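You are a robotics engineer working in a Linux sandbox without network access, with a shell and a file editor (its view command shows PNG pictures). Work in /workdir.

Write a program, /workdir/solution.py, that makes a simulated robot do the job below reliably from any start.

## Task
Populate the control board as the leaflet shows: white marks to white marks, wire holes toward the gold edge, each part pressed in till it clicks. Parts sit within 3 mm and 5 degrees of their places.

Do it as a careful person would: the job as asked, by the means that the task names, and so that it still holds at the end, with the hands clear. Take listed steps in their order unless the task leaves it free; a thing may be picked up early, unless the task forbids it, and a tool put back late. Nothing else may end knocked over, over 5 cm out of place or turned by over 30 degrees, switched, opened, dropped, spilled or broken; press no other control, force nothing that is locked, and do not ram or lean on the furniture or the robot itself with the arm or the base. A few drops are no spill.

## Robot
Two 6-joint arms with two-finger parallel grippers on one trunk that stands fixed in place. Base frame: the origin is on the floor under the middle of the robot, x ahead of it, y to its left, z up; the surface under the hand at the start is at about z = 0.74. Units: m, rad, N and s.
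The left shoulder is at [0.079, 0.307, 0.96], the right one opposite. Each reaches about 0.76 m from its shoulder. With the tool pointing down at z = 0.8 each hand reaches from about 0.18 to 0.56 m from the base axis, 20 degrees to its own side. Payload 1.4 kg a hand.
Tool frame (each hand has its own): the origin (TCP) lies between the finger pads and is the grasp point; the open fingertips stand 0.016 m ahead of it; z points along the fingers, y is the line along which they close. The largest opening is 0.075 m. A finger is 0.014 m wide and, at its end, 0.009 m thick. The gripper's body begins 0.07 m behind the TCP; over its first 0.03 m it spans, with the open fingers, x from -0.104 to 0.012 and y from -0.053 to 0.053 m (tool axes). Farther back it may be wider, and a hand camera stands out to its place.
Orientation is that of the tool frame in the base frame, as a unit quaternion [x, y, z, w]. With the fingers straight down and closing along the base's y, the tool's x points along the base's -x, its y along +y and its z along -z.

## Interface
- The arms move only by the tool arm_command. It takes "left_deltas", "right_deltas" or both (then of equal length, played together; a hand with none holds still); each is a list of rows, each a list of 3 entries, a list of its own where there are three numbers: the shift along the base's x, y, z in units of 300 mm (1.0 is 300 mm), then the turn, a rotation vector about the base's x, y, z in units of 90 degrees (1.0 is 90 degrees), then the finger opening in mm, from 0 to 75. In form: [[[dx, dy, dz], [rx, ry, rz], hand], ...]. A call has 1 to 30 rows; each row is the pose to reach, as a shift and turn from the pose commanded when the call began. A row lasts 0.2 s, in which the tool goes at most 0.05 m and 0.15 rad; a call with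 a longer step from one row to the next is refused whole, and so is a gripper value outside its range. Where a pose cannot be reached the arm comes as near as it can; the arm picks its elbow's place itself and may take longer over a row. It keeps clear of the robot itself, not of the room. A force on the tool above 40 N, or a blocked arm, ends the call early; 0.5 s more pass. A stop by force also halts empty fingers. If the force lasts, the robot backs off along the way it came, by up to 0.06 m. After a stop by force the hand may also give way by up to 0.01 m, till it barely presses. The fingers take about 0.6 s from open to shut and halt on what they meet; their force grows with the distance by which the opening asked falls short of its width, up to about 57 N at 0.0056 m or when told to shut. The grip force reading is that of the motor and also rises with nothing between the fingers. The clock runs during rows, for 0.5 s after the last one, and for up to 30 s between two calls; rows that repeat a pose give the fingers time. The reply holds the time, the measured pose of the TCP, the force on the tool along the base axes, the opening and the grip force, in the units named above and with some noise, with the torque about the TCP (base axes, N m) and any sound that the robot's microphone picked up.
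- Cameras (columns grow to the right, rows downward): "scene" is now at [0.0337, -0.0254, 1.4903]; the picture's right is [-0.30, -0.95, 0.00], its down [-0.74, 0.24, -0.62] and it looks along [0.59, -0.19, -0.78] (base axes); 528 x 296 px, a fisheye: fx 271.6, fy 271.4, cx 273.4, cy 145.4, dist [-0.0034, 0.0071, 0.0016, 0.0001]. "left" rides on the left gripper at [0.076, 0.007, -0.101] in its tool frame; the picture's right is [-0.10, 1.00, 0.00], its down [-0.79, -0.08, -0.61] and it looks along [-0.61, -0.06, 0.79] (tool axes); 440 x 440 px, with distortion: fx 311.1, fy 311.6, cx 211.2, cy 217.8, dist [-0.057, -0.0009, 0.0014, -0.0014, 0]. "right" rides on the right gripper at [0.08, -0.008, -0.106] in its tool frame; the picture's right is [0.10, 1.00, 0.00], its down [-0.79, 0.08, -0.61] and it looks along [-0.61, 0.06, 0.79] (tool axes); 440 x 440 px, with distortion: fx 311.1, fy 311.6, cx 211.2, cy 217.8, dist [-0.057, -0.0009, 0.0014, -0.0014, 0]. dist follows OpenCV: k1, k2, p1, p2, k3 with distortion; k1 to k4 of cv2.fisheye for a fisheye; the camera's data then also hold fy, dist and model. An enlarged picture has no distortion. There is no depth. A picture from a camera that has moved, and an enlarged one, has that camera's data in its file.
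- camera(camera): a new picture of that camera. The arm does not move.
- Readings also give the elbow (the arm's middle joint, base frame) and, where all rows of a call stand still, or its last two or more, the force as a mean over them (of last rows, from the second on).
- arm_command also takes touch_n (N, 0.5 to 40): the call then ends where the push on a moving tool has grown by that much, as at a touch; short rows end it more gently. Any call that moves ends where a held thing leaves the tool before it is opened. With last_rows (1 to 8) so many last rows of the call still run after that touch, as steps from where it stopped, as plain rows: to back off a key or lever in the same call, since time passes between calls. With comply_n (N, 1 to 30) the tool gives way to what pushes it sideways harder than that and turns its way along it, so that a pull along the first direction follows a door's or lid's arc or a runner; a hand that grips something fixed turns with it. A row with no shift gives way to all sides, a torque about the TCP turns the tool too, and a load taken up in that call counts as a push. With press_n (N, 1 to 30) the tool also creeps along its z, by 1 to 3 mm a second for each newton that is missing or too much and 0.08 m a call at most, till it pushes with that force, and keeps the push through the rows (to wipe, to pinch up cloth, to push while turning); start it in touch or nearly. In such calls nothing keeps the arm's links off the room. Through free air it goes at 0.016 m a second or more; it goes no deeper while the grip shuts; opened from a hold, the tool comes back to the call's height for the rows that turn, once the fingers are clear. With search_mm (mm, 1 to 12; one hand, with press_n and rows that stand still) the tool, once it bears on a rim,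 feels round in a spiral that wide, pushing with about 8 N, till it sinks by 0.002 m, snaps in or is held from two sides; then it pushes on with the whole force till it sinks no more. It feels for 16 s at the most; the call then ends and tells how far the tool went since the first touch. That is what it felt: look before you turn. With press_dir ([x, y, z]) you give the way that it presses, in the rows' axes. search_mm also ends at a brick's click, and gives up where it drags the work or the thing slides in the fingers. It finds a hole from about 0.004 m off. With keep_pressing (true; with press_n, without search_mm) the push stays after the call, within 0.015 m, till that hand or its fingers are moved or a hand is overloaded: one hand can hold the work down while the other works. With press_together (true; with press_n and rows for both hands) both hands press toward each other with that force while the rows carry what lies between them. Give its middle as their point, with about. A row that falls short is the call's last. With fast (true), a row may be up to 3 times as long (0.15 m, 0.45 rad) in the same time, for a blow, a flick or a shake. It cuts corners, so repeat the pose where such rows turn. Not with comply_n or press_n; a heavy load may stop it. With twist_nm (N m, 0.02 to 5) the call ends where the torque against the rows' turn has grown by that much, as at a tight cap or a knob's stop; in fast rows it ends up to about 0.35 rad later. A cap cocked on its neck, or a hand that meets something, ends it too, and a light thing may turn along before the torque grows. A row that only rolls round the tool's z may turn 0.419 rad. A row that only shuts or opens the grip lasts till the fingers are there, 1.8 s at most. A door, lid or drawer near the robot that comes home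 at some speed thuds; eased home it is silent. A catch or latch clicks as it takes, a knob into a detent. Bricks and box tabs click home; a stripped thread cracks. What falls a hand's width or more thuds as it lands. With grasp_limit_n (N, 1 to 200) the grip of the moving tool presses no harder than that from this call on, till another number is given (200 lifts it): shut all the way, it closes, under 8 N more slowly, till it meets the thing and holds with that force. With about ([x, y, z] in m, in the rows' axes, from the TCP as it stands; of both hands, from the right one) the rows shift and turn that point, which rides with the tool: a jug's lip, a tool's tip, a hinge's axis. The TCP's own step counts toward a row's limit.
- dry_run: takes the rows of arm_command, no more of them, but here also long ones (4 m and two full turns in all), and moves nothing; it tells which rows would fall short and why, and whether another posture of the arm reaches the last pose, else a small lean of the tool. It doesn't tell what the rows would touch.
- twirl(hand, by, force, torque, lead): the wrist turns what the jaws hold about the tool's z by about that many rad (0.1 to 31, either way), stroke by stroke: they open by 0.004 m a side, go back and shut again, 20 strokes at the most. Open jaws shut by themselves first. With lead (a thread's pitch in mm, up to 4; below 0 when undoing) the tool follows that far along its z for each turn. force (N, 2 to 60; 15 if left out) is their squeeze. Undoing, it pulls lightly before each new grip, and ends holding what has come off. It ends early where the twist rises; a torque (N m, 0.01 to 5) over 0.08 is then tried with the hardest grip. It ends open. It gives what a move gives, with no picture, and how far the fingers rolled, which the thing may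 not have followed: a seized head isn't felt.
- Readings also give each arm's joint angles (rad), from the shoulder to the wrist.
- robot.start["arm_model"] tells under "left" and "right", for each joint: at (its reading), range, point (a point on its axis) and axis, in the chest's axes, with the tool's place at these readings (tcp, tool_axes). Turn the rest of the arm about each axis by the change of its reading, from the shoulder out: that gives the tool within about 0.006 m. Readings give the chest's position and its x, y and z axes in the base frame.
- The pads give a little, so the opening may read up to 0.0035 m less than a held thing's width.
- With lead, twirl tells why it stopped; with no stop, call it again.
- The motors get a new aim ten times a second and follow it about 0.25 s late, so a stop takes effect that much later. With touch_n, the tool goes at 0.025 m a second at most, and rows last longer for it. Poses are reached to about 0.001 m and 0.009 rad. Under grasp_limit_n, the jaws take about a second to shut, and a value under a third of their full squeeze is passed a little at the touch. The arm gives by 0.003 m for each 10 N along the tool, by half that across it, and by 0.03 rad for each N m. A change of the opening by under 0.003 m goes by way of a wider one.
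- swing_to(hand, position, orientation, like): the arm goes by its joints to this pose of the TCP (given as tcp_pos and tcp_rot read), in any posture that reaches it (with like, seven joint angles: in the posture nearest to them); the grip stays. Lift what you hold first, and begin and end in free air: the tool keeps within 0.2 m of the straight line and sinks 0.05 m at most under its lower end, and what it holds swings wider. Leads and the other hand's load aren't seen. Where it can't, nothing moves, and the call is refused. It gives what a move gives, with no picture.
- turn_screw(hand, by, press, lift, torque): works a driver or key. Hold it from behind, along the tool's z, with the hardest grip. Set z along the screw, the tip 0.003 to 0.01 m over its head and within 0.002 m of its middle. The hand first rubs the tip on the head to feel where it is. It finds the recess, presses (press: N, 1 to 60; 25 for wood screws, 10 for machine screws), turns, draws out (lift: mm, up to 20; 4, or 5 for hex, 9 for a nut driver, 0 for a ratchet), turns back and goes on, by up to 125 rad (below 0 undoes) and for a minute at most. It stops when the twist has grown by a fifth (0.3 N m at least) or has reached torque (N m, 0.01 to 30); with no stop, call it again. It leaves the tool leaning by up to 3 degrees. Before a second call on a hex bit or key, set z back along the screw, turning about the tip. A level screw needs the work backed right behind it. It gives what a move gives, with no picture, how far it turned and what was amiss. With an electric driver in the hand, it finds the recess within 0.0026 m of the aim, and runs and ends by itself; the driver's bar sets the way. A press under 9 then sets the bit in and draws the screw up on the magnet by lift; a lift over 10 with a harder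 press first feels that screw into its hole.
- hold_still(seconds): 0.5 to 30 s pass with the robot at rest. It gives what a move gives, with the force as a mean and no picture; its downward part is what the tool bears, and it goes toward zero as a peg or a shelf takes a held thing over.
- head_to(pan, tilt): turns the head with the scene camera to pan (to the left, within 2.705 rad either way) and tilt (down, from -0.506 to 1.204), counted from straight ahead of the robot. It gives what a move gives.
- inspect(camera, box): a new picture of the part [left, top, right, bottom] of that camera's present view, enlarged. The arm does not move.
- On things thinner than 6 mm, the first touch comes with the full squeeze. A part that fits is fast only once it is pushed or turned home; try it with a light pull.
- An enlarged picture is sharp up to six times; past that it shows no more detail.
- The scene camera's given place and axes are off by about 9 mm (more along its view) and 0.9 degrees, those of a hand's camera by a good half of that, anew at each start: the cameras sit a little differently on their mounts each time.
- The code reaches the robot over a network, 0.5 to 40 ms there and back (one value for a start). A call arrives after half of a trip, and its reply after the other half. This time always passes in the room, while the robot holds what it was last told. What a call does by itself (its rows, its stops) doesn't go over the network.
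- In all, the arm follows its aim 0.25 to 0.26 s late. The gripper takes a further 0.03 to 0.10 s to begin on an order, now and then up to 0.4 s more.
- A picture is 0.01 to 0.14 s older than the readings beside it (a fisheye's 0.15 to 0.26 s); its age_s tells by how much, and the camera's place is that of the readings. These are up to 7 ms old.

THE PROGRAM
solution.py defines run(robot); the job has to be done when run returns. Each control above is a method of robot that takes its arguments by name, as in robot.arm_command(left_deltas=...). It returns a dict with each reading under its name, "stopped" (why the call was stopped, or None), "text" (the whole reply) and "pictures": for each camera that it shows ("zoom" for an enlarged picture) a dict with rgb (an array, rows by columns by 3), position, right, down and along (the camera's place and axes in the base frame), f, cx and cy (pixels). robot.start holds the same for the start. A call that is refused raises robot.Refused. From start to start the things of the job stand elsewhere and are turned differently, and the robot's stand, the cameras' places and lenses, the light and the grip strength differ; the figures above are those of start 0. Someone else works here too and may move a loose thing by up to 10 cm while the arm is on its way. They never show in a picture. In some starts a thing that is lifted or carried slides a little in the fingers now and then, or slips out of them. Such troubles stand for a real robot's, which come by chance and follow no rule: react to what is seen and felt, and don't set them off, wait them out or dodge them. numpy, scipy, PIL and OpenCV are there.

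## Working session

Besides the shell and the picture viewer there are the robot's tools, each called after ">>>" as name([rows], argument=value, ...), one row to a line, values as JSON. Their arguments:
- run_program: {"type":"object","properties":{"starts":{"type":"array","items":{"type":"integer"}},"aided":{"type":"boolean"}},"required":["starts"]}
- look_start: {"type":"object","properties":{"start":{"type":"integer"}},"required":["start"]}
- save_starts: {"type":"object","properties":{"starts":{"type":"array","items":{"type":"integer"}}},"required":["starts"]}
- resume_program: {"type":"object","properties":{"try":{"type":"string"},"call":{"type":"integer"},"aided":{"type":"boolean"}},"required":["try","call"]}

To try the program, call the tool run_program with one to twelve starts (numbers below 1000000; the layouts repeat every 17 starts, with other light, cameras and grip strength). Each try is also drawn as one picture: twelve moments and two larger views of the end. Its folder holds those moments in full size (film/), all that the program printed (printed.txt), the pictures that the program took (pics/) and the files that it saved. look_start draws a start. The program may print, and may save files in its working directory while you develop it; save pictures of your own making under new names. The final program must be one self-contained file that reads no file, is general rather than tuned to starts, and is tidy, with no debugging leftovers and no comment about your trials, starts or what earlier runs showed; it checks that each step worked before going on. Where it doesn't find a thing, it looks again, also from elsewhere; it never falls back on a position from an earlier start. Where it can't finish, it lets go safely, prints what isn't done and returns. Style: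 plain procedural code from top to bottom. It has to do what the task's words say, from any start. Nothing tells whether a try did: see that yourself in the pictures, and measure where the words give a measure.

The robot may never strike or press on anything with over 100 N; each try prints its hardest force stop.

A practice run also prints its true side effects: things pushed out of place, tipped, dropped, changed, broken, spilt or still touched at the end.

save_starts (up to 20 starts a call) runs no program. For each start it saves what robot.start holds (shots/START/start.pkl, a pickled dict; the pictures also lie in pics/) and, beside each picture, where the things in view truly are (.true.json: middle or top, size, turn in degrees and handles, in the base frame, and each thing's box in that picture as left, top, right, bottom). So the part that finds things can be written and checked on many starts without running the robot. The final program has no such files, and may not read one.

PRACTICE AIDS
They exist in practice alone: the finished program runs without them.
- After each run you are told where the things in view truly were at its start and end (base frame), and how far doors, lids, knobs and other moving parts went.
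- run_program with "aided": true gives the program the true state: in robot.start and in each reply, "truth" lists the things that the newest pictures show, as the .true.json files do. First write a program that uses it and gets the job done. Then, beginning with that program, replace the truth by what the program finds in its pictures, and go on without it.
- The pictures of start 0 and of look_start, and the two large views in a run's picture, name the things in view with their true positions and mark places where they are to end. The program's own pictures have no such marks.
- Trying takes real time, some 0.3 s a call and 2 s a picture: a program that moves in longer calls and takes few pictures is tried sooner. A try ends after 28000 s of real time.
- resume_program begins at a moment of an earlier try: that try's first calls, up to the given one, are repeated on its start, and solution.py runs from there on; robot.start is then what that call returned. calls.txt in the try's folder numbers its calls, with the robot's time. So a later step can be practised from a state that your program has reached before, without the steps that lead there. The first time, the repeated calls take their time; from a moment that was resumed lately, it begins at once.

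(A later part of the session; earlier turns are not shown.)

```bash
cd /workdir; cat src/20_board.py src/22_solids.py src/24_shapes.py src/25_job.py
```

```text
# ---------------------------------------------------------------- pictures, and the board as a landmark

# The vias of the board's print (x, y in 0.01 mm).
VIAS = np.array([pair.split(",") + [0] for pair in """
    -7768,10765 -7418,-10113 -7418,-9695 -6028,-4310 -5968,-3039 -5935,1274 -5768,-6045 -5694,-4068 -4808,-9690
    -4655,8392 -4654,1550 -4622,9641 -4562,-2937 -4531,-5935 -4396,1433 -4201,-842 -4096,5133 -3950,5840 -3917,10003
    -3843,5374 -3694,1724 -3550,-5538 -3507,11184 -3482,4342 -3452,10090 -3446,-4371 -3364,9203 -3320,5605
    -3300,6673 -3243,414 -3229,8021 -3160,2882 -3032,11067 -2957,-1977 -2811,9733 -2798,-3548 -2787,9953 -2727,-2181
    -2712,-336 -2701,4981 -2699,10251 -2686,146 -2669,-1680 -2596,-769 -2593,3265 -2539,-6591 -2413,2721 -2376,-2533
    -2362,-3471 -2340,-147 -2317,-3787 -2311,-1833 -2275,-9514 -2268,5416 -2220,-4103 -2217,-2922 -2152,1854
    -2017,9473 -1986,-7086 -1984,-6570 -1924,-6460 -1903,-3622 -1891,673 -1869,3004 -1783,6910 -1680,-4722
    -1644,-2699 -1618,2380 -1495,-6701 -1479,894 -1445,1337 -1440,-4947 -1312,2628 -1269,3032 -1244,204 -1184,-5110
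    -1059,11274 -988,10922 -870,-6423 -435,2606 -151,1605 190,1939 223,-6590 1104,3526 1282,-9787 1334,-9553
    1348,-4892 1415,69 1418,1462 1469,-9764 1476,11372 1494,-9518 1558,695 1664,11081 1831,8825 2143,6114 2154,-6376
    2156,-616 2174,-5818 2220,4870 2359,744 2636,4347 2809,-1357 2966,-2510 2969,5822 2987,946 3037,-6989 3058,-4939
    3229,-2458 3380,9650 3557,9876 3569,-517 3610,-1462 3758,-5136 3789,5341 3821,4331 3827,-6317 3885,3099
    3891,9492 4035,6886 4148,-899 4334,-1647 4412,-1402 4471,1081 4613,11179 4627,8272 4690,8416 4754,7204 5127,7398
    5360,-1284 5455,3699 5534,2733 5708,2649 5938,8307 6848,-2098 7115,7547
    """.split()], float) * 1e-5
VIA_TREE = cKDTree(VIAS)


def given_pose(picture):
    return pose(picture["position"], np.array([picture["right"], picture["down"], picture["along"]]).T)


def project(view, points):
    d = apply(inv(view["T"]), points)
    return d[..., :2] / d[..., 2:] * view["f"] + view["c"]


def on_plane(view, pixels, height):
    rays = np.c_[(pixels - view["c"]) / view["f"], np.ones(len(pixels))] @ view["T"][:3, :3].T
    eye = view["T"][:3, 3]
    return eye + rays * (height - eye[2]) / rays[:, 2:]


def pixel_slopes(view, points, pivot):
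    """How the pixels of points move (n, 2, 6) when the points are nudged about the pivot."""
    d = apply(inv(view["T"]), points)
    A = np.zeros((len(d), 2, 3))
    A[:, 0, 0] = A[:, 1, 1] = 1 / d[:, 2]
    A[:, :, 2] = -d[:, :2] / d[:, 2:] ** 2
    A = view["f"] * A @ view["T"][:3, :3].T
    return np.concatenate([np.cross((points - pivot)[:, None], A), A], 2)


def top_view(view, corner, size, step, height):
    """The picture as seen from straight above; the row grows toward -x and the column toward -y."""
    K = np.array([[view["f"], 0, view["c"][0]], [0, view["f"], view["c"][1]], [0, 0, 1]])
    grid = np.c_[-step * Y, -step * X, np.r_[corner, height] - view["T"][:3, 3]]
    shape = round(size[1] / step), round(size[0] / step)
    return cv2.warpPerspective(view["rgb"], K @ view["T"][:3, :3].T @ grid, shape,
                               flags=cv2.INTER_CUBIC | cv2.WARP_INVERSE_MAP)


def bright_dots(view):
    """The pixels of small bright dots on green ground, the clearest first."""
    step, corner = 0.00025, np.array([0.1, 0.14])
    top = top_view(view, corner, 2 * corner, step, 0).astype(np.float32)
    red, green, blue = cv2.split(top)
    soft = cv2.GaussianBlur(red, (0, 0), 2.4)
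    xx, yy, xy = (cv2.Sobel(soft, -1, *order) for order in ((2, 0), (0, 2), (1, 1)))
    peak = -(xx + yy) / 2 - np.hypot((xx - yy) / 2, xy)
    ground = cv2.blur(np.float32((green > 1.06 * red + 3) & (green > 1.06 * blue)), (21, 21)) > 0.55
    i, j = np.nonzero(((peak == cv2.dilate(peak, np.ones((5, 5)))) & (peak > 2.3) & ground)[1:-1, 1:-1])
    best = np.argsort(-peak[i + 1, j + 1])[:220]
    i, j = i[best] + 1, j[best] + 1
    fine = [(a - b) / (2 * (a + b - 2 * peak[i, j]) - 1e-9)
            for a, b in ((peak[i - 1, j], peak[i + 1, j]), (peak[i, j - 1], peak[i, j + 1]))]
    return project(view, np.c_[corner - step * np.c_[i + fine[0], j + fine[1]], 0 * i])


def fit_vias(view, pixels, pairs, prior, doubt, tolerances):
    """Move the view's camera till its dots lie on vias; gives the view, its covariance and the matches' count."""
    view, weight = dict(view), np.linalg.inv(doubt)
    for tolerance in tolerances:
        if pairs is None:
            distance, index = VIA_TREE.query(on_plane(view, pixels, 0), distance_upper_bound=tolerance)
            pairs = VIAS[index[distance < 1]], pixels[distance < 1]
        (points, seen), pairs = pairs, None
        for _ in range(3):
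            miss = project(view, points) - seen
            J = -pixel_slopes(view, points, view["T"][:3, 3]).reshape(-1, 6)
            w = np.repeat(1 / (0.3 ** 2 + 0.3 * (miss ** 2).sum(1)), 2)
            H = J.T @ (J * w[:, None]) + weight
            view["T"] = nudge(view["T"], -np.linalg.solve(H, J.T @ (w * miss.ravel()) + weight @ gap(prior, view["T"])))
    return view, np.linalg.inv(H), int((norm(miss) < 0.7).sum())


def register(view, doubt, reach):
    """Find the camera's pose from the vias in its picture, which may lie up to reach from where they are expected.

    Gives the corrected view and its covariance, or None.
    """
    pixels = bright_dots(view)
    dots, guesses = on_plane(view, pixels, 0), []
    for dot in dots[:30]:
        near = norm(dots - dot) < 0.03
        anchors = VIAS[norm(VIAS - dot) < reach]
        if near.sum() < 5 or not len(anchors):
            continue
        for degrees in (-6, -3, 0, 3, 6) if reach > 0.01 else (0,):
            for scale in (0.93, 1, 1.07) if reach > 0.01 else (1,):
                pattern = scale * apply(turn(Z, degrees), dots[near] - dot)
                distance, index = VIA_TREE.query(anchors[:, None] + pattern, distance_upper_bound=0.0015)
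                score = np.exp(-(distance / 0.001) ** 2).sum(1)
                k = score.argmax()
                guesses.append((score[k], (VIAS[index[k][distance[k] < 1]], pixels[near][distance[k] < 1])))
    fits = [fit_vias(view, pixels, pairs, view["T"], doubt, (0, 0.0015, 0.001, 0.0006))
            for _, pairs in sorted(guesses, key=lambda guess: -guess[0])[:8]]
    if not fits:
        return None
    best = max(fits, key=lambda fit: fit[2])[0]
    best, cover, count = fit_vias(best, bright_dots(best), None, view["T"], doubt, (0.0007, 0.0005))
    return (best, cover) if count >= (20 if reach > 0.01 else 10) else None


def spread(radians, metres):
    return np.diag(np.repeat([radians, metres], 3) ** 2)



# ---------------------------------------------------------------- shapes made of convex solids (sizes in mm)

def block(x, y, z, paint, soft=0, bevel=(0, 0, 0, 0), depth=0):
    """A box between the limits x, y, z with edges rounded by soft; its top is drawn in by bevel (-x, +x, -y, +y)."""
    x, y, z = (np.add(sorted(limits), [soft, -soft]) for limits in (x, y, z))
    points = [(a, b, c) for a in x for b in y for c in (z[0], z[1] - depth)]
    points += [(a, b, z[1]) for a in x + [bevel[0], -bevel[1]] for b in y + [bevel[2], -bevel[3]]]
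    return np.array(points), paint, soft


def drum(x, y, rings, paint, soft=0):
    """An upright solid of revolution from (radius, height) pairs."""
    angles = np.arange(24) * np.pi / 12
    return np.array([(x + r * np.cos(a), y + r * np.sin(a), z) for r, z in rings for a in angles]), paint, soft


def both(half):
    return -half, half


def shape(*solids, grain=1.3):
    """Sample the solids' edges (point, direction, the two faces' normals) and faces (point, normal)."""
    planes, edges, softs, faces, paints = [], [], [], [], []
    chance = np.random.default_rng(0)
    for points, paint, soft in solids:
        hull = ConvexHull(points)
        sides, side = np.unique(np.round(hull.equations, 5) + 0.0, axis=0, return_inverse=True)
        planes.append((sides - [0, 0, 0, 0.7 * soft]) * [1, 1, 1, 0.001])
        for i, corners in enumerate(points[hull.simplices]):
            for k, j in enumerate(hull.neighbors[i]):
                a, b = np.delete(corners, k, 0)
                count = round(norm(b - a) / grain + 0.3 * (len(sides) > 20)) if side[i] < side[j] else 0
                edges += [(a + (b - a) * (n + 0.5) / count, (b - a) / norm(b - a), *sides[side[[i, j]], :3])
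                          for n in range(count)]
                softs += [soft] * count
            area = norm(np.cross(corners[1] - corners[0], corners[2] - corners[0])) / 2
            normal = sides[side[i], :3]
            for weights in chance.dirichlet([1, 1, 1], int(area / (1.5 * grain) ** 2 + chance.random())):
                faces.append((weights @ corners + soft * normal, normal))
                paints.append(paint)
    faces = np.reshape(faces, (-1, 2, 3)) * [[0.001], [1]]
    bare = np.all([((faces[:, 0] + 5e-5 * faces[:, 1]) @ p[:, :3].T + p[:, 3]).max(1) > 0 for p in planes], 0)
    hulls = [(points + soft * np.sign(points - points.mean(0))) / 1000 for points, _, soft in solids]
    corners = np.vstack(hulls)
    return {"planes": [p for p, hull in zip(planes, hulls) if np.ptp(hull, axis=0).min() > 0.0009], "hulls": hulls,
            "edges": np.reshape(edges, (-1, 4, 3)) * [[0.001], [1], [1], [1]], "soft": np.array(softs) / 1000,
            "faces": faces[bare], "paints": np.array(paints)[bare], "corners": corners,
            "middle": (corners.min(0) + corners.max(0)) / 2, "radius": norm(np.ptp(corners, axis=0)) / 2}


def hides(body, T, eye, points, margin):
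    """Which points the body at T, swollen by margin, hides from the eye."""
    eye, points, hidden = apply(inv(T), eye), apply(inv(T), points), np.zeros(len(points), bool)
    for planes in body["planes"]:
        near = planes[:, :3] @ eye + planes[:, 3] - margin
        far = planes[:, :3] @ points.T + planes[:, 3:] - margin
        front = near > 0
        if front.any() and (far[front].max(0) < 0).any():
            t = near[:, None] / (near[:, None] - far + 1e-12)
            enter = np.where(far[front] < 0, t[front], 2).max(0)
            hidden |= enter < np.where(far[~front] > 0, t[~front], 1).min(0, initial=1)
    return hidden


def in_sight(view, body, T, points):
    eye, pixels = view["T"][:3, 3], project(view, points)
    clear = ((pixels > 4) & (pixels < np.array(view["rgb"].shape[1::-1]) - 5)).all(1) & ((points - eye) @ view["T"][:3, 2] > 0)
    for other, place, margin in [(body, T, -0.00015)] + view.get("screens", []):
        if clear.any():
            clear[clear] = ~hides(other, place, eye, points[clear], margin)
    return clear


def outline(view, body, T, most=400):
    """The visible points on the creases and the silhouette of the body at T, with the edges' normals in the picture."""
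    point, along, a, b = body["edges"].transpose(1, 0, 2)
    ray = apply(inv(T), view["T"][:3, 3]) - point
    lean_a, lean_b = (a * ray).sum(1, keepdims=True), (b * ray).sum(1, keepdims=True)
    rim = lean_a * lean_b < 0
    crease = (np.minimum(lean_a, lean_b) > 0.1 * norm(ray)[:, None]) & ((a * b).sum(1, keepdims=True) < 0.92)
    keep = np.flatnonzero(rim | crease)
    keep = keep[::1 + len(keep) // most]
    bulge = np.where(rim, a * abs(lean_b) + b * abs(lean_a), a + b)[keep]
    points = apply(T, point[keep] + bulge / norm(bulge)[:, None] * body["soft"][keep, None])
    clear = in_sight(view, body, T, points)
    points = points[clear]
    way = project(view, points + 1e-4 * along[keep][clear] @ T[:3, :3].T) - project(view, points)
    return points, way[:, ::-1] * [1, -1] / (norm(way)[:, None] + 1e-12), keep[clear]


# ---------------------------------------------------------------- fitting shapes to pictures

def softened(view, step):
    """The picture's tones, blurred for samples that lie step pixels apart."""
    tones = view.setdefault("tones", {})
    if step not in tones:
        tones[step] = cv2.GaussianBlur(16 * np.sqrt(np.float32(view["rgb"]) + 6), (0, 0), 0.7 * step)
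    return tones[step]


def edges_near(view, pixels, normals, step):
    """The offsets (pixels) and the strengths (0 to 1) of the edges that cross each normal."""
    offsets = np.arange(-9, 10) * step
    places = (pixels[:, None, None] + offsets[:, None, None] * normals[:, None, None]
              + step * np.array([-3, -1.5, 0, 1.5, 3])[:, None] * (normals[:, ::-1] * [1, -1])[:, None, None])
    places = np.float32(places).reshape(len(pixels), -1, 2)
    profile = cv2.remap(softened(view, step), places, None, cv2.INTER_LINEAR, borderMode=cv2.BORDER_REPLICATE)
    profile = profile.reshape(len(pixels), len(offsets), -1, 3).mean(2)
    slope = norm(profile[:, 2:] - profile[:, :-2])
    before, here, after = slope[:, :-2], slope[:, 1:-1], slope[:, 2:]
    peak = (here > before) & (here >= after)
    fine = np.where(peak, (before - after) / (2 * (before + after - 2 * here) - 1e-9), 0)
    return offsets[2:-2] + step * fine, peak * here ** 2 / (here ** 2 + 5.0 ** 2)


def fit_shape(view, body, T, doubt, steps=(4, 2, 1, 1), prior=None):
    """Move the body from T till its edges lie on those of the picture; doubt is the covariance about the prior.

    Gives its pose, the covariance, and the share of its visible edges that the picture bears out.
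    """
    prior, weight = T if prior is None else prior, np.linalg.inv(doubt)
    for step in steps:
        points, normals, _ = outline(view, body, T)
        if len(points) < 12:
            return T, doubt, 0
        offsets, strengths = edges_near(view, project(view, points), normals, step)
        J = (normals[:, :, None] * pixel_slopes(view, points, T[:3, 3])).sum(1)
        d, start, share = np.zeros(6), gap(prior, T), min(1, 40 / len(points))
        for width in step * np.array([3, 2.5, 2, 1.5, 1.2, 1, 0.8, 0.8]):
            miss = offsets - (J @ d)[:, None]
            like = strengths * np.exp(-0.5 * (miss / width) ** 2)
            trust = share * like * like.max(1, keepdims=True) / (like.sum(1, keepdims=True) + 0.05) / (0.8 * step) ** 2
            H = J.T @ (J * trust.sum(1, keepdims=True)) + weight
            d = d + np.linalg.solve(H, J.T @ (trust * miss).sum(1) - weight @ (start + d))
        T = nudge(T, d)
    return T, np.linalg.inv(H), (strengths * np.exp(-0.5 * (miss / (1.5 * step)) ** 2)).max(1).mean()


# ---------------------------------------------------------------- the parts, the board and the fingers (mm)
# A part's origin is the middle of its underside as it sits on the board, with its length along y.

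def chip(half, legs):
    return shape(block(both(7), both(half), (5.5, 10), "black", 0.4),
                 drum(0, half - 5.5, [(3.2, 10), (3.2, 10.1)], "white"),
                 *(block((7.3 * s, 7.9 * s), both(legs), (0, 8.3), "any") for s in (1, -1)))


def relay(paint):
    return shape(block(both(10.5), both(14), (5.5, 29.5), paint, 1),
                 *(block((5.6 * s, 6.4 * s), (y - 1.4, y + 1.4), (0, 5.5), "any") for s in (1, -1) for y in (-9, -3, 3, 9)))


def plug(paint, poles):
    half, rows = 2.54 * poles, 5.08 * (np.arange(poles) - (poles - 1) / 2)
    return shape(block(both(7.5), both(half + 1), (7, 22), paint, 1), block(both(5), both(half), (0, 8), paint, 0.6),
                 *(drum(2, y, [(1.8, 22), (1.8, 22.15)], "metal") for y in rows),
                 *(block((-7.65, -7.5), (y - 1.8, y + 1.8), (11, 17), "black") for y in rows))


def fuse(paint):
    return shape(block(both(3), both(9.5), (7, 20), paint, 1),
                 *(block(both(0.5), (2.4 * s, 7.4 * s), (0, 7), "metal") for s in (1, -1)))


def socket(paint, width, length, slot, reach, height):
    """Two end walls and bars between them, with bevelled slots that span slot in x and twice reach in y."""
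    bars = [((slot[1], width), (1.2, 0)), ((-width, -slot[1]), (0, 1.2))] + [(both(slot[0]), (1.2, 1.2))] * (slot[0] > 0)
    return shape(block(both(width), (reach, length), (0, height), paint, 0, (0, 0, 1.2, 0), 1.6),
                 block(both(width), (-length, -reach), (0, height), paint, 0, (0, 0, 0, 1.2), 1.6),
                 *(block(x, both(reach), (0, height), paint, 0, bevel + (0, 0), 1.6) for x, bevel in bars))


def finger(s):
    """The finger on the side s of the tool's y, as it looks when the gripper is shut."""
    tip = [(x, y * s, z) for z, thick, back in ((15.5, 2.4, -6), (-10, 6.5, -30)) for x in (5.7, back) for y in (0, thick)]
    root = [(x, y * s, z) for z, inner, thick, back in ((-10, 0, 6.5, -30), (-52, 2.5, 22, -70), (-62, 3, 23, -95))
            for x in (5.7, back) for y in (inner, thick)]
    return shape((np.array(tip), "black", 0), (np.array(root), "black", 0))


def bolted(x, y):
    return block((x - 11.5, x + 11.5), (y - 11.5, y + 11.5), (-16, -13), "any"), drum(x, y, [(5, -13), (5, -9)], "any")


SHAPES = {
    "long chip": chip(25.8, 24.8), "short chip": chip(18.2, 17.2),
    "capacitor": shape(drum(0, 0, [(7.5, 0), (9, 1.5), (9, 34.4)], "blue"),
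                       drum(0, 0, [(9.1, 34.4), (9.1, 43), (8.3, 45), (6.3, 46)], "white"),
                       drum(0, 0, [(6, 46), (6, 46.1)], "blue"), drum(0, 0, [(4.5, 46.1), (4.5, 46.2)], "metal")),
    "black relay": relay("black"), "orange relay": relay("orange"),
    "red fuse": fuse("red"), "yellow fuse": fuse("yellow"), "purple fuse": fuse("purple"),
    "grey plug": plug("grey", 4), "green plug": plug("green", 6),
    "spacer": shape(drum(0, 0, [(6, 0), (6, 8.7)], "white"), drum(0, 0, [(6, 8.7), (6, 21.8)], "white"),
                    drum(0, 0, [(2.5, 21.8), (2.5, 26.8), (1.4, 28.7)], "white")),
    "display": shape(block(both(16), both(50), (0, 1.4), "blue"), block(both(14), both(31), (1.4, 10.6), "black", 0.5),
                     block(both(9), both(27), (10.6, 10.7), "lime"),
                     *(drum(0, y, [(3, 1.4), (3, 1.5)], "any") for y in both(42))),
    "U1": socket("grey", 11.5, 28.4, (6.67, 8.57), 25.3, 6), "U2": socket("grey", 11.5, 20.8, (6.67, 8.57), 17.7, 6),
    "K": socket("white", 11.1, 14.6, (5.05, 7), 11, 7), "F": socket("black", 5, 11.5, (0, 1), 7.95, 8),
    "J4": socket("grey", 7.95, 13.1, (0, 5.4), 10.57, 8), "J6": socket("green", 7.95, 18.2, (0, 5.4), 15.65, 8),
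    "C": shape(block(both(4), both(23.5), (0, 2), "black"),
               block(both(7), (23.5, 27), (0, 16), "black", 0, (0, 0, 1.7, 0), 2.7),
               block(both(7), (-27, -23.5), (0, 16), "white", 0, (0, 0, 0, 1.7), 2.7),
               *(block((9.4 * s, 12 * s), y, (0, 15), "any", 0, (1.7 * (s > 0), 1.7 * (s < 0), 0, 0), 2.3)
                 for s in (1, -1) for y in ((12, 19), (-19, -12)))),
    "pin": shape(drum(0, 0, [(2.5, 0), (2.5, 5.8), (1.4, 7.9)], "any")),
    "finger +": finger(1), "finger -": finger(-1),
    "frame": shape(block(both(86), both(126), (-16, 0), "any"), *bolted(0, 145), *bolted(0, -145),
                   *(block((85.5 * s, 93.5 * s), both(133.5), (-16, 3), "any") for s in (1, -1)),
                   *(block(both(93.5), (125.5 * s, 133.5 * s), (-16, 3), "any") for s in (1, -1)), grain=5),
    "capacitor rack": shape(block(both(16), both(70), (-16, 0), "black"), *bolted(27, 0), *bolted(-27, 0), grain=3),
    "fuse rack": shape(block(both(13), both(70), (-16, -12), "black"), *bolted(24, 0), *bolted(-24, 0),
                       *(block(both(5), (y - 11.5, y + 11.5), (-12, -4), "black") for y in (-50, 0, 50)), grain=3),
    "leaflet": shape(*(block((x - 3, 160), both(213), (-16, 1.75 * x + 8), "any") for x in range(0, 150, 10)), grain=99),
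    "trunk": shape(block((-200, 164), both(428), (500, 858), "any"), grain=999),
}


def at(x, y, z):
    return pose(np.array([x, y, z]) / 1000)


SOCKETS = {"U1": ("U1", at(0, 68, 0)), "U2": ("U2", at(0, -22, 0)),
           "C1": ("C", at(-52, 88, 0)), "C2": ("C", at(-52, 24, 0)), "C3": ("C", at(-52, -40, 0)),
           "K1": ("K", at(58, 100, 0)), "K2": ("K", at(58, 54, 0)), "K3": ("K", at(58, 8, 0)), "K4": ("K", at(58, -38, 0)),
           "10 A": ("F", at(-12, -99, 0)), "20 A": ("F", at(-39, -99, 0)), "3 A": ("F", at(-66, -99, 0)),
           "J4": ("J4", at(26, -96, 0)), "J6": ("J6", at(66, -96, 0)),
           "left pin": ("pin", at(0, 110, 0)), "right pin": ("pin", at(0, 26, 0))}

# The leaflet's steps: the part, its socket, and its pose in that socket.
LYING = at(0, 23, 11) @ turn(X, 90)
JOB = [("long chip", "U1", at(0, 0, 0.5)), ("short chip", "U2", at(0, 0, 0.5)),
       ("capacitor", "C1", LYING), ("capacitor", "C2", LYING), ("capacitor", "C3", LYING),
       ("black relay", "K1", at(0, 0, 1.5)), ("orange relay", "K2", at(0, 0, 1.5)),
       ("orange relay", "K3", at(0, 0, 1.5)), ("black relay", "K4", at(0, 0, 1.5)),
       ("red fuse", "10 A", at(0, 0, 1)), ("yellow fuse", "20 A", at(0, 0, 1)), ("purple fuse", "3 A", at(0, 0, 1)),
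       ("grey plug", "J4", at(0, 0, 0.5)), ("green plug", "J6", at(0, 0, 0.5)),
       ("spacer", "left pin", at(0, 0, 0)), ("spacer", "right pin", at(0, 0, 0)),
       ("display", "right pin", at(0, 42, 21.8))]

# The faces that each kind of part can rest on (see resting), the usual one first.
RESTS = {"chip": (0, 5, 1, 2), "capacitor": (0, 3, 5), "relay": (0, 1, 3, 5), "fuse": (1, 3, 5),
         "plug": (0, 1, 2, 3, 4, 5), "spacer": (0, 3), "display": (0, 5)}
# The least turn about its z (degrees) after which a part looks the same.
SYMMETRY = {"relay": 180, "fuse": 180, "display": 180, "capacitor": 1, "spacer": 1}
ROUND = ("capacitor", "spacer")


def kind(name):
    return name.split()[-1]
```

```bash
cd /workdir; cat src/26_find.py src/28_survey.py src/30_cal.py
```

```text
# ---------------------------------------------------------------- finding a part in a picture

# Each paint's limits of lightness, of red against green and of blue against both: logarithms, with the table at 0.
PAINTS = {"black": ((-3, -0.62), (-0.5, 0.1), (-0.2, 0.15)), "white": ((-0.45, 1), (0.02, 0.09), (-0.02, 0.14)),
          "grey": ((-0.8, 0.3), (0, 0.05), (0.02, 0.09)), "metal": ((-0.6, 1), (-0.08, 0.1), (-0.1, 0.15)),
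          "orange": ((-1.3, 0.3), (0.38, 0.72), (-1.4, -0.45)), "red": ((-1.4, 0.2), (0.55, 1.4), (-0.7, -0.15)),
          "yellow": ((-1.1, 0.4), (0.05, 0.28), (-1.6, -0.55)), "purple": ((-1.3, 0.3), (0.2, 0.65), (0.25, 0.7)),
          "green": ((-1.3, 0.3), (-0.8, -0.3), (-0.2, 0.05)), "blue": ((-1.7, 0), (-0.5, -0.1), (0.4, 1.3)),
          "lime": ((-0.6, 0.3), (-0.12, 0), (-0.6, -0.3))}
GRAIN = 0.0006


def colours(rgb):
    """Lightness and two hues of each pixel, measured against the table's."""
    tones = np.log(cv2.GaussianBlur(np.float32(rgb), (0, 0), 0.7) + 12) @ np.float32([[1, 3, -1.5], [1, -3, -1.5], [1, 0, 3]]) / 3
    plain = tones[::3, ::3].reshape(-1, 3)
    middle, width = np.array([5, -0.04, -0.16]), np.array([1, 0.12, 0.2])
    for shrink in (1, 0.6, 0.3):
        near = (abs(plain - middle) < shrink * width).all(1)
        middle = np.median(plain[near], 0) if near.sum() > 30 else middle
    return tones - np.float32(middle)


def painted(tones, paint):
    """How well (0 to 1) each pixel agrees with the paint."""
    low, high = np.float32(PAINTS[paint]).T
    beyond = tones - np.minimum(np.maximum(tones, low), high)
    return np.exp(beyond * beyond @ np.float32(-0.5 / np.array([0.12, 0.03, 0.04]) ** 2))


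def cut_out(view, point, radius):
    """The view round a point at a fixed scale, with a stack of maps: edges in eight directions, then the paints."""
    depth = apply(inv(view["T"]), point)[2]
    k, size = depth / view["f"] / GRAIN, 2 * int(radius / GRAIN)
    shift = size / 2 - k * project(view, point)
    sharp = cv2.GaussianBlur(view["rgb"], (0, 0), max(0.1, 0.4 / k - 0.3))
    rgb = cv2.warpAffine(sharp, np.c_[k * np.eye(2), shift], (size, size), borderMode=cv2.BORDER_REPLICATE)
    patch = {"rgb": rgb, "f": k * view["f"], "c": k * view["c"] + shift, "T": view["T"]}
    dx, dy = (cv2.Sobel(softened(patch, 1), -1, *order, scale=0.25) for order in ((1, 0), (0, 1)))
    power = [(dx * np.cos(a) + dy * np.sin(a)) ** 2 @ np.ones(3, np.float32) for a in np.float32(np.arange(8) * np.pi / 8)]
    maps = [cv2.dilate(np.maximum(power[i] - power[i - 4], 0) / (power[i] + 30), np.ones((3, 3))) for i in range(8)]
    tones = colours(rgb)
    patch["maps"] = np.array([cv2.GaussianBlur(edge, (0, 0), 0.8) for edge in maps] + [painted(tones, paint) for paint in PAINTS])
    return patch


def main_paint(body):
    if "main" not in body:
        paints, counts = np.unique(body["paints"][body["paints"] != "any"], return_counts=True)
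        body["main"] = paints[counts.argmax()]
    return body["main"]


def likeness(patch, body, T, shifts):
    """How well (up to 1) the patch shows the body at T, for each of some shifts in pixels."""
    points, normals, _ = outline(patch, body, T, 160)
    ray = apply(inv(T), patch["T"][:3, 3]) - body["middle"]
    seen = np.flatnonzero((body["faces"][:, 1] @ ray > 0.2 * norm(ray)) & (body["paints"] != "any"))
    seen = seen[::1 + len(seen) // 200]
    seen = seen[in_sight(patch, body, T, apply(T, body["faces"][seen, 0]))]
    if len(points) < 12 or len(seen) < 6:
        return np.zeros(len(shifts))
    layers = np.round(np.arctan2(normals[:, 1], normals[:, 0]) * 8 / np.pi) % 8
    terms = [(project(patch, points), layers, np.full(len(points), 0.5 / len(points)))]
    paints, which, counts = np.unique(body["paints"][seen], return_inverse=True, return_counts=True)
    layers = np.array([8 + list(PAINTS).index(paint) for paint in paints])
    weights = 0.5 * counts ** 0.4 / (counts ** 0.4).sum() / counts
    terms.append((project(patch, apply(T, body["faces"][seen, 0])), layers[which], weights[which]))
    if main_paint(body) not in ("white", "grey"):
        rim = cv2.convexHull(np.float32(project(patch, apply(T, body["corners"]))))[:, 0]
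        turns = np.linspace(0, 1, 32, endpoint=False)
        lengths = np.cumsum(norm(rim - np.roll(rim, 1, 0)))
        rim = np.stack([np.interp(turns, lengths / lengths[-1], column, period=1) for column in rim.T], 1)
        outward = (np.roll(rim, -1, 0) - np.roll(rim, 1, 0))[:, ::-1] * [1, -1]
        terms.append((rim + 5 * outward / norm(outward)[:, None], np.full(32, 8 + list(PAINTS).index(main_paint(body))),
                      np.full(32, -0.3 / 32)))
    (pixels, layers, weights), size = map(np.concatenate, zip(*terms)), len(patch["rgb"])
    index = np.int32(np.round(pixels) @ [1, size] + layers * size * size)
    return np.float32(weights) @ patch["maps"].take(index[:, None] + np.int32(shifts @ [1, size]), mode="clip")


def resting(name, face):
    """The pose of a part that rests with one of six faces on z = 0, its middle over the origin."""
    R = turn(*[(X, 0), (Y, 90), (Y, -90), (X, 90), (X, -90), (X, 180)][face])
    corners = apply(R, SHAPES[name]["corners"])
    return pose(-np.r_[apply(R, SHAPES[name]["middle"])[:2], corners[:, 2].min()]) @ R


def locate(view, name, point, reach, poses, doubt):
    """Look for a part within reach of the line of sight to a point; poses gives its ways to lie, the height included.

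    Gives the likeness (up to 1) and the pose of the best fit.
    """
    body = SHAPES[name]
    patch = cut_out(view, point, reach + body["radius"] + 0.008)
    steps = np.arange(-int(reach / GRAIN / 2), int(reach / GRAIN / 2) + 1) * 2
    shifts, middle, guesses = np.stack(np.meshgrid(steps, steps), -1).reshape(-1, 2), project(patch, point), []
    for T in poses:
        own = apply(T, body["middle"])
        scores = likeness(patch, body, pose(on_plane(patch, middle[None], own[2])[0] - own) @ T, shifts)
        guesses.append((scores.max(), pose(on_plane(patch, middle + shifts[[scores.argmax()]], own[2])[0] - own) @ T))
    guesses.sort(key=lambda guess: -guess[0])
    if guesses[0][0] < 0.5:
        return guesses[0]
    tried, fits, patch["screens"] = [], [], view.get("screens", [])
    for score, T in guesses:
        if len(tried) < 3 and score > guesses[0][0] - 0.08 and all(norm(gap(T, other)[:3]) > 0.3 for other in tried):
            tried.append(T)
            T = fit_shape(patch, body, T, doubt, (2, 1))[0]
            T, _, edges = fit_shape(view, body, T, doubt, (2, 1) if view["f"] > 1.5 * patch["f"] else (1,))
            fits.append((0.7 * likeness(patch, body, T, np.zeros((1, 2), int))[0] + 0.3 * edges, T))
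    return max(fits, key=lambda fit: fit[0])


# ---------------------------------------------------------------- surveying the bench

FLAT = np.diag([0.002, 0.002, 0.1, 0.003, 0.003, 0.0003]) ** 2


def ways_to_lie(name, faces, floor):
    return [raised(turn(Z, yaw) @ resting(name, face), floor) for face in faces
            for yaw in np.arange(0, SYMMETRY.get(kind(name), 360) if face in (0, 5) else 360, 7.5)]


def screens(things):
    return [(SHAPES[thing["name"]], thing["T"], 0) for thing in things]


def find_leaflet(view):
    """The pose of the leaflet's stand, from the long edge at its foot where the picture turns brighter."""
    corner, step = np.array([0.42, 0.44]), 0.002
    top = np.log(top_view(view, corner, (0.28, 0.88), step, TABLE).mean(2, dtype=np.float32) + 12)
    lit = cv2.blur(top, (1, 3))
    rise = np.clip(np.roll(lit, 3, 0) - np.roll(lit, -5, 0), 0, 0.2) * (np.roll(top, -8, 0) > 3)
    best = []
    for degrees in range(-24, 25):
        slant = cv2.getRotationMatrix2D((220, 70), degrees, 1)
        line = cv2.blur(cv2.warpAffine(rise, slant, rise.shape[::-1]), (210, 3))[10:-10]
        _, strength, _, (u, v) = cv2.minMaxLoc(line)
        best.append((strength, -degrees, corner - step * (cv2.invertAffineTransform(slant) @ [u, v + 10, 1])[::-1]))
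    strength, degrees, middle = max(best, key=lambda line: line[0])
    return pose(np.r_[middle, 0]) @ turn(Z, degrees) if strength > 0.08 else None


def stitched(views):
    """One wide view from enlarged pictures that a camera took without moving."""
    f = max(view["f"] for view in views)
    corners = np.array([(np.array([[0, 0], view["rgb"].shape[1::-1]]) - view["c"]) * f / view["f"] for view in views])
    centre, size = -corners.min((0, 1)), np.ptp(corners, axis=(0, 1)).astype(int).tolist()
    total = 0
    for view in views:
        ramp = np.minimum(np.minimum(*np.ogrid[1:len(view["rgb"]) + 1, 1:len(view["rgb"]) + 1]), 40)
        weight = np.float32(np.minimum(ramp, ramp[::-1, ::-1]) ** 2)[..., None]
        k = f / view["f"]
        total = total + cv2.warpAffine(np.dstack([view["rgb"] * weight, weight]), np.c_[k * np.eye(2), centre - k * view["c"]], size)
    rgb = cv2.convertScaleAbs(total[..., :3] / (total[..., 3:] + 1e-6))
    return {"rgb": rgb, "f": f, "c": centre, "T": views[0]["T"], "shown": total[..., 3] > 20}


def spots_like(view, name, known):
    """The points of the table where something of this thing's colours lies, apart from the known things."""
    body, step = SHAPES[name], 2
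    if "colours" not in view:
        view["colours"] = colours(cv2.blur(view["rgb"], (step, step))[::step, ::step])
        rows, columns = np.indices(view["colours"].shape[:2]).reshape(2, -1)
        view["places"] = on_plane(view, step * np.c_[columns, rows], TABLE + 0.008).reshape(view["colours"].shape)
    tones, places = view["colours"], view["places"]
    scale = np.median(norm(np.diff(places[len(places) // 2], axis=0)))
    free = (places[..., 0] > -0.145) & (places[..., 0] < 0.36) & (abs(places[..., 1] - 0.01) < 0.6)
    free = np.uint8(free & view["shown"][::step, ::step])
    for thing in known:
        for hull in SHAPES[thing["name"]]["hulls"] * (thing["name"] != name + " rack"):
            hull = apply(thing["T"], hull)
            if apply(inv(view["T"]), hull)[:, 2].min() > 0.02:
                cv2.fillConvexPoly(free, cv2.convexHull(np.int32(project(view, hull) / step + 0.5)), 0)
    free = cv2.erode(free, np.ones((5, 5)))
    if main_paint(body) in ("white", "grey"):
        edgy = cv2.morphologyEx(tones[..., 0], cv2.MORPH_GRADIENT, np.ones((3, 3))) > 0.1
        free = cv2.morphologyEx(np.uint8(edgy) * free, cv2.MORPH_CLOSE, np.ones((2 * int(0.007 / scale) + 1,) * 2))
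    paints = ("blue", "lime", "black") if name == "display" else (main_paint(body),)
    widths = np.array([0.008, 0.04] if kind(name) == "rack" else [0.35 * body["radius"]] * 2) / scale
    mass = cv2.GaussianBlur(np.max([painted(tones, paint) for paint in paints], 0) * free, (0, 0), widths[1], sigmaY=widths[0])
    peaks = (mass == cv2.dilate(mass, np.ones((15, 15)))) & (mass > 0.18)
    return places[peaks][np.argsort(-mass[peaks])][:14]


def middle_of(thing):
    return apply(thing["T"], SHAPES[thing["name"]]["middle"])


def floor_under(point):
    """The height at which a part stands at this point: in the capacitors' rack it is a little over the table."""
    for thing in S["fixed"]:
        if thing["name"] == "capacitor rack" and (abs(apply(inv(thing["T"]), point)[:2]) < [0.025, 0.075]).all():
            return TABLE + 0.004
    return TABLE


def survey(view, names):
    """Find things of these names on the table, as many of each as are listed, and as far as the view shows them."""
    found, names, view["screens"] = [], list(names), screens(S["fixed"])
    for usual, enough in ((True, 0.8), (False, 0.6)):
        fits = []
        for name in set(names):
            for point in spots_like(view, name, S["fixed"] + S["loose"] + found):
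                if kind(name) == "rack":
                    fits.append((*locate(view, name, point, 0.03, [np.eye(4)], FLAT), name))
                    continue
                floor, faces = floor_under(point) if name == "capacitor" else TABLE, RESTS[kind(name)]
                for tried, handicap in ((faces[:1], 0), (faces[1:], 0.12))[:2 - usual]:
                    score, T = locate(view, name, point, 0.018, ways_to_lie(name, tried, floor), FLAT)
                    fits.append((score - handicap, T, name))
        for score, T, name in sorted(fits, key=lambda fit: -fit[0]):
            thing = {"name": name, "T": T, "score": score}
            if score > enough and name in names and all(norm(middle_of(thing) - middle_of(other)) > 0.014 for other in found):
                found.append(thing)
                names.remove(name)
    return found

# ---------------------------------------------------------------- cameras and calibration

def call(name, **arguments):
    reply = getattr(S["robot"], name)(**arguments)
    if "left_tcp_pos" in reply:
        S["now"] = reply
    return reply


def enlarge(camera, middle, half):
    """An enlarged picture round a pixel of the camera's plain view, with the camera's pose as best known."""
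    height, width = S["lens"][camera]["rgb"].shape[:2]
    u, v = np.clip(middle, half, [width - half, height - half]).astype(int).tolist()
    picture = call("inspect", camera=camera, box=[u - half, v - half, u + half, v + half])["pictures"]["zoom"]
    T = S["scene"] if camera == "scene" else tool(camera) @ S[camera]["mount"]
    return {"rgb": picture["rgb"], "f": picture["f"], "c": np.array([picture["cx"], picture["cy"]]), "T": T,
            "given": given_pose(picture)}


def zoom(camera, point, radius):
    """An enlarged picture that shows a ball of this radius round the point."""
    lens = S["lens"][camera]
    d = apply(inv(S["scene"] if camera == "scene" else tool(camera) @ S[camera]["mount"]), point)
    slope = norm(d[:2]) / d[2] + 1e-9
    bent = np.arctan(slope) if camera == "scene" else slope * (1 + lens["dist"][0] * slope ** 2)
    middle = [lens["cx"], lens["cy"]] + lens["f"] * d[:2] / d[2] * bent / slope
    height, width = lens["rgb"].shape[:2]
    return enlarge(camera, middle, int(np.clip(lens["f"] * radius / norm(d), width / 12, height / 2)))


def find_board():
    """Aim the head at the bench and fix the scene camera's pose, and roughly the robot's, from the board."""
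    for pan, tilt in ((0, 1.0), (0.15, 1.1), (-0.15, 0.9)):
        call("head_to", pan=pan, tilt=tilt)
        red, green, blue = cv2.split(np.float32(call("camera", camera="scene")["pictures"]["scene"]["rgb"]))
        mask = np.uint8((green > 1.3 * red) & (green > 1.15 * blue))
        count, _, stats, middles = cv2.connectedComponentsWithStats(cv2.morphologyEx(mask, cv2.MORPH_CLOSE, np.ones((7, 7))))
        if count < 2:
            continue
        view = enlarge("scene", middles[1 + stats[1:, cv2.CC_STAT_AREA].argmax()], 52)
        view["T"] = view["given"]
        middle = on_plane(view, np.array([view["rgb"].shape[1::-1]]) / 2, 0.74 - TABLE)[0]
        view["T"] = pose(-middle) @ view["given"]
        found = register(view, spread(0.03, 0.03), 0.04)
        if found:
            S["scene"] = found[0]["T"]
            eye = S["scene"][:3, 3] - view["given"][:3, 3]
            return pose([eye[0], eye[1], TABLE - 0.74])
    return None


def calibrate(hand):
    """Fit the joints' offsets, the camera's mount and the arm's base to all of this hand's views of the board."""
    arm = S[hand]
    weight = np.diag(1 / np.repeat([0.012, 0.05, 0.012, 0.009, 0.012, 0.015], 3) ** 2)
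    for rest in (3, 2, 1, 0):
        arm["offsets"] = arm["fit"][:6]
        arm["mount"] = nudge(arm["given mount"], arm["fit"][6:12])
        arm["base"] = nudge(S["base"] @ pose(CHEST), arm["fit"][12:]) @ pose(-CHEST)
        H, slope = weight.copy(), -weight @ arm["fit"]
        for q, seen, cover in arm["views"] if rest else []:
            T, axes, points = forward(hand, q + arm["offsets"] + sag(q))
            eye = T @ arm["mount"]
            J = np.zeros((6, 18))
            J[:, :6] = np.c_[axes, np.cross(axes, eye[:3, 3] - points)].T
            J[:3, 6:9] = J[3:, 9:12] = T[:3, :3]
            J[:, 12:] = np.eye(6)
            J[3:, 12:15] = np.cross(np.eye(3), eye[:3, 3] - CHEST).T
            trust = np.linalg.inv(cover + 0.0012 ** 2 * J[:, :6] @ J[:, :6].T + spread(0.001, 0.0003))
            miss = gap(arm["base"] @ eye, seen)
            trust /= 1 + miss @ trust @ miss / 30
            H, slope = H + J.T @ trust @ J, slope + J.T @ trust @ miss
        arm["fit"] = arm["fit"] + bool(rest) * np.linalg.solve(H, slope)


def sight_board(hand, point, radius):
    """Measure the hand camera's pose from the vias round a point of the board, and make the arm's model agree."""
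    arm = S[hand]
    view = zoom(hand, point, radius)
    view["screens"] = finger_screens(hand)
    known = len(arm["views"]) > 7
    found = register(view, spread(0.01, 0.003) if known else spread(0.06, 0.02), 0.009 if known else 0.04)
    if found:
        arm["views"].append((joints(hand), found[0]["T"], found[1]))
        calibrate(hand)
        model, doubt = tool(hand) @ arm["mount"], spread(0.002, 0.001)
        best = nudge(model, doubt @ np.linalg.solve(doubt + found[1], gap(model, found[0]["T"])))
        arm["base"] = best @ inv(model) @ arm["base"]
    return bool(found)


def finger_screens(hand):
    half = S["now"][hand + "_finger_gap"] / 2
    return [(SHAPES[name], tool(hand) @ pose(s * half * Y), 0.0012) for name, s in (("finger +", 1), ("finger -", -1))]


def looking_at(hand, point, distance, R):
    """The tool's pose, turned by R, from which the camera sees the point ahead of the fingers."""
    return pose(point) @ R @ pose(-S[hand]["mount"][:3, 3] - distance * np.array([-0.4, 0, 0.92]))


def learn_arm(hand):
    """Look at the board in postures that differ as much as they can; tells whether enough of these views served."""
    chance, point = np.random.default_rng(1), 0.02 * SIDE[hand] * Y
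    poses = np.array([looking_at(hand, point, chance.uniform(0.2, 0.33), pose(R=rot(np.r_[chance.normal(0, 0.35, 2), 0]))
                                 @ turn(Z, chance.uniform(-180, 180)) @ DOWN) for _ in range(600)])
    rays = (poses @ S[hand]["mount"])[:, :3, 3] - point
    poses = poses[(room(hand, poses) > 0.2) & (clearance(poses, 0.075, 2) > 0.06) & (rays[:, 2] > 0.7 * norm(rays))]
    angles, done = joints_for(hand, poses) * [2, 2, 2, 1.5, 1.5, 0.6], []
    for count in (10, 4, 4):
        chosen = [] if done else [norm(angles - angles.mean(0)).argmin()]
        while len(chosen) < count:
            chosen.append(norm(angles[:, None] - angles[done + chosen]).min(1).argmax())
        while chosen:
            done.append(min(chosen, key=lambda i: norm(joints_for(hand, poses[i]) - joints(hand))))
            chosen.remove(done[-1])
            if travel(hand, poses[done[-1]], 0.04):
                sight_board(hand, point, 0.085)
        if len(S[hand]["views"]) > 7:
            return True
    return False


def set_up(robot):
    start = robot.start
    S.update(robot=robot, now=start, lens=start["pictures"], scene=np.eye(4), loose=[],
             fixed=[{"name": "frame", "T": np.eye(4)}])
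    for hand in SIDE:
        mount = inv(read_pose(hand)) @ given_pose(start["pictures"][hand])
        S[hand] = {"base": np.eye(4), "offsets": np.zeros(6), "fit": np.zeros(18), "views": [], "mount": mount,
                   "given mount": mount, "opening": 75, "held": None, "aim": joints(hand)}
```

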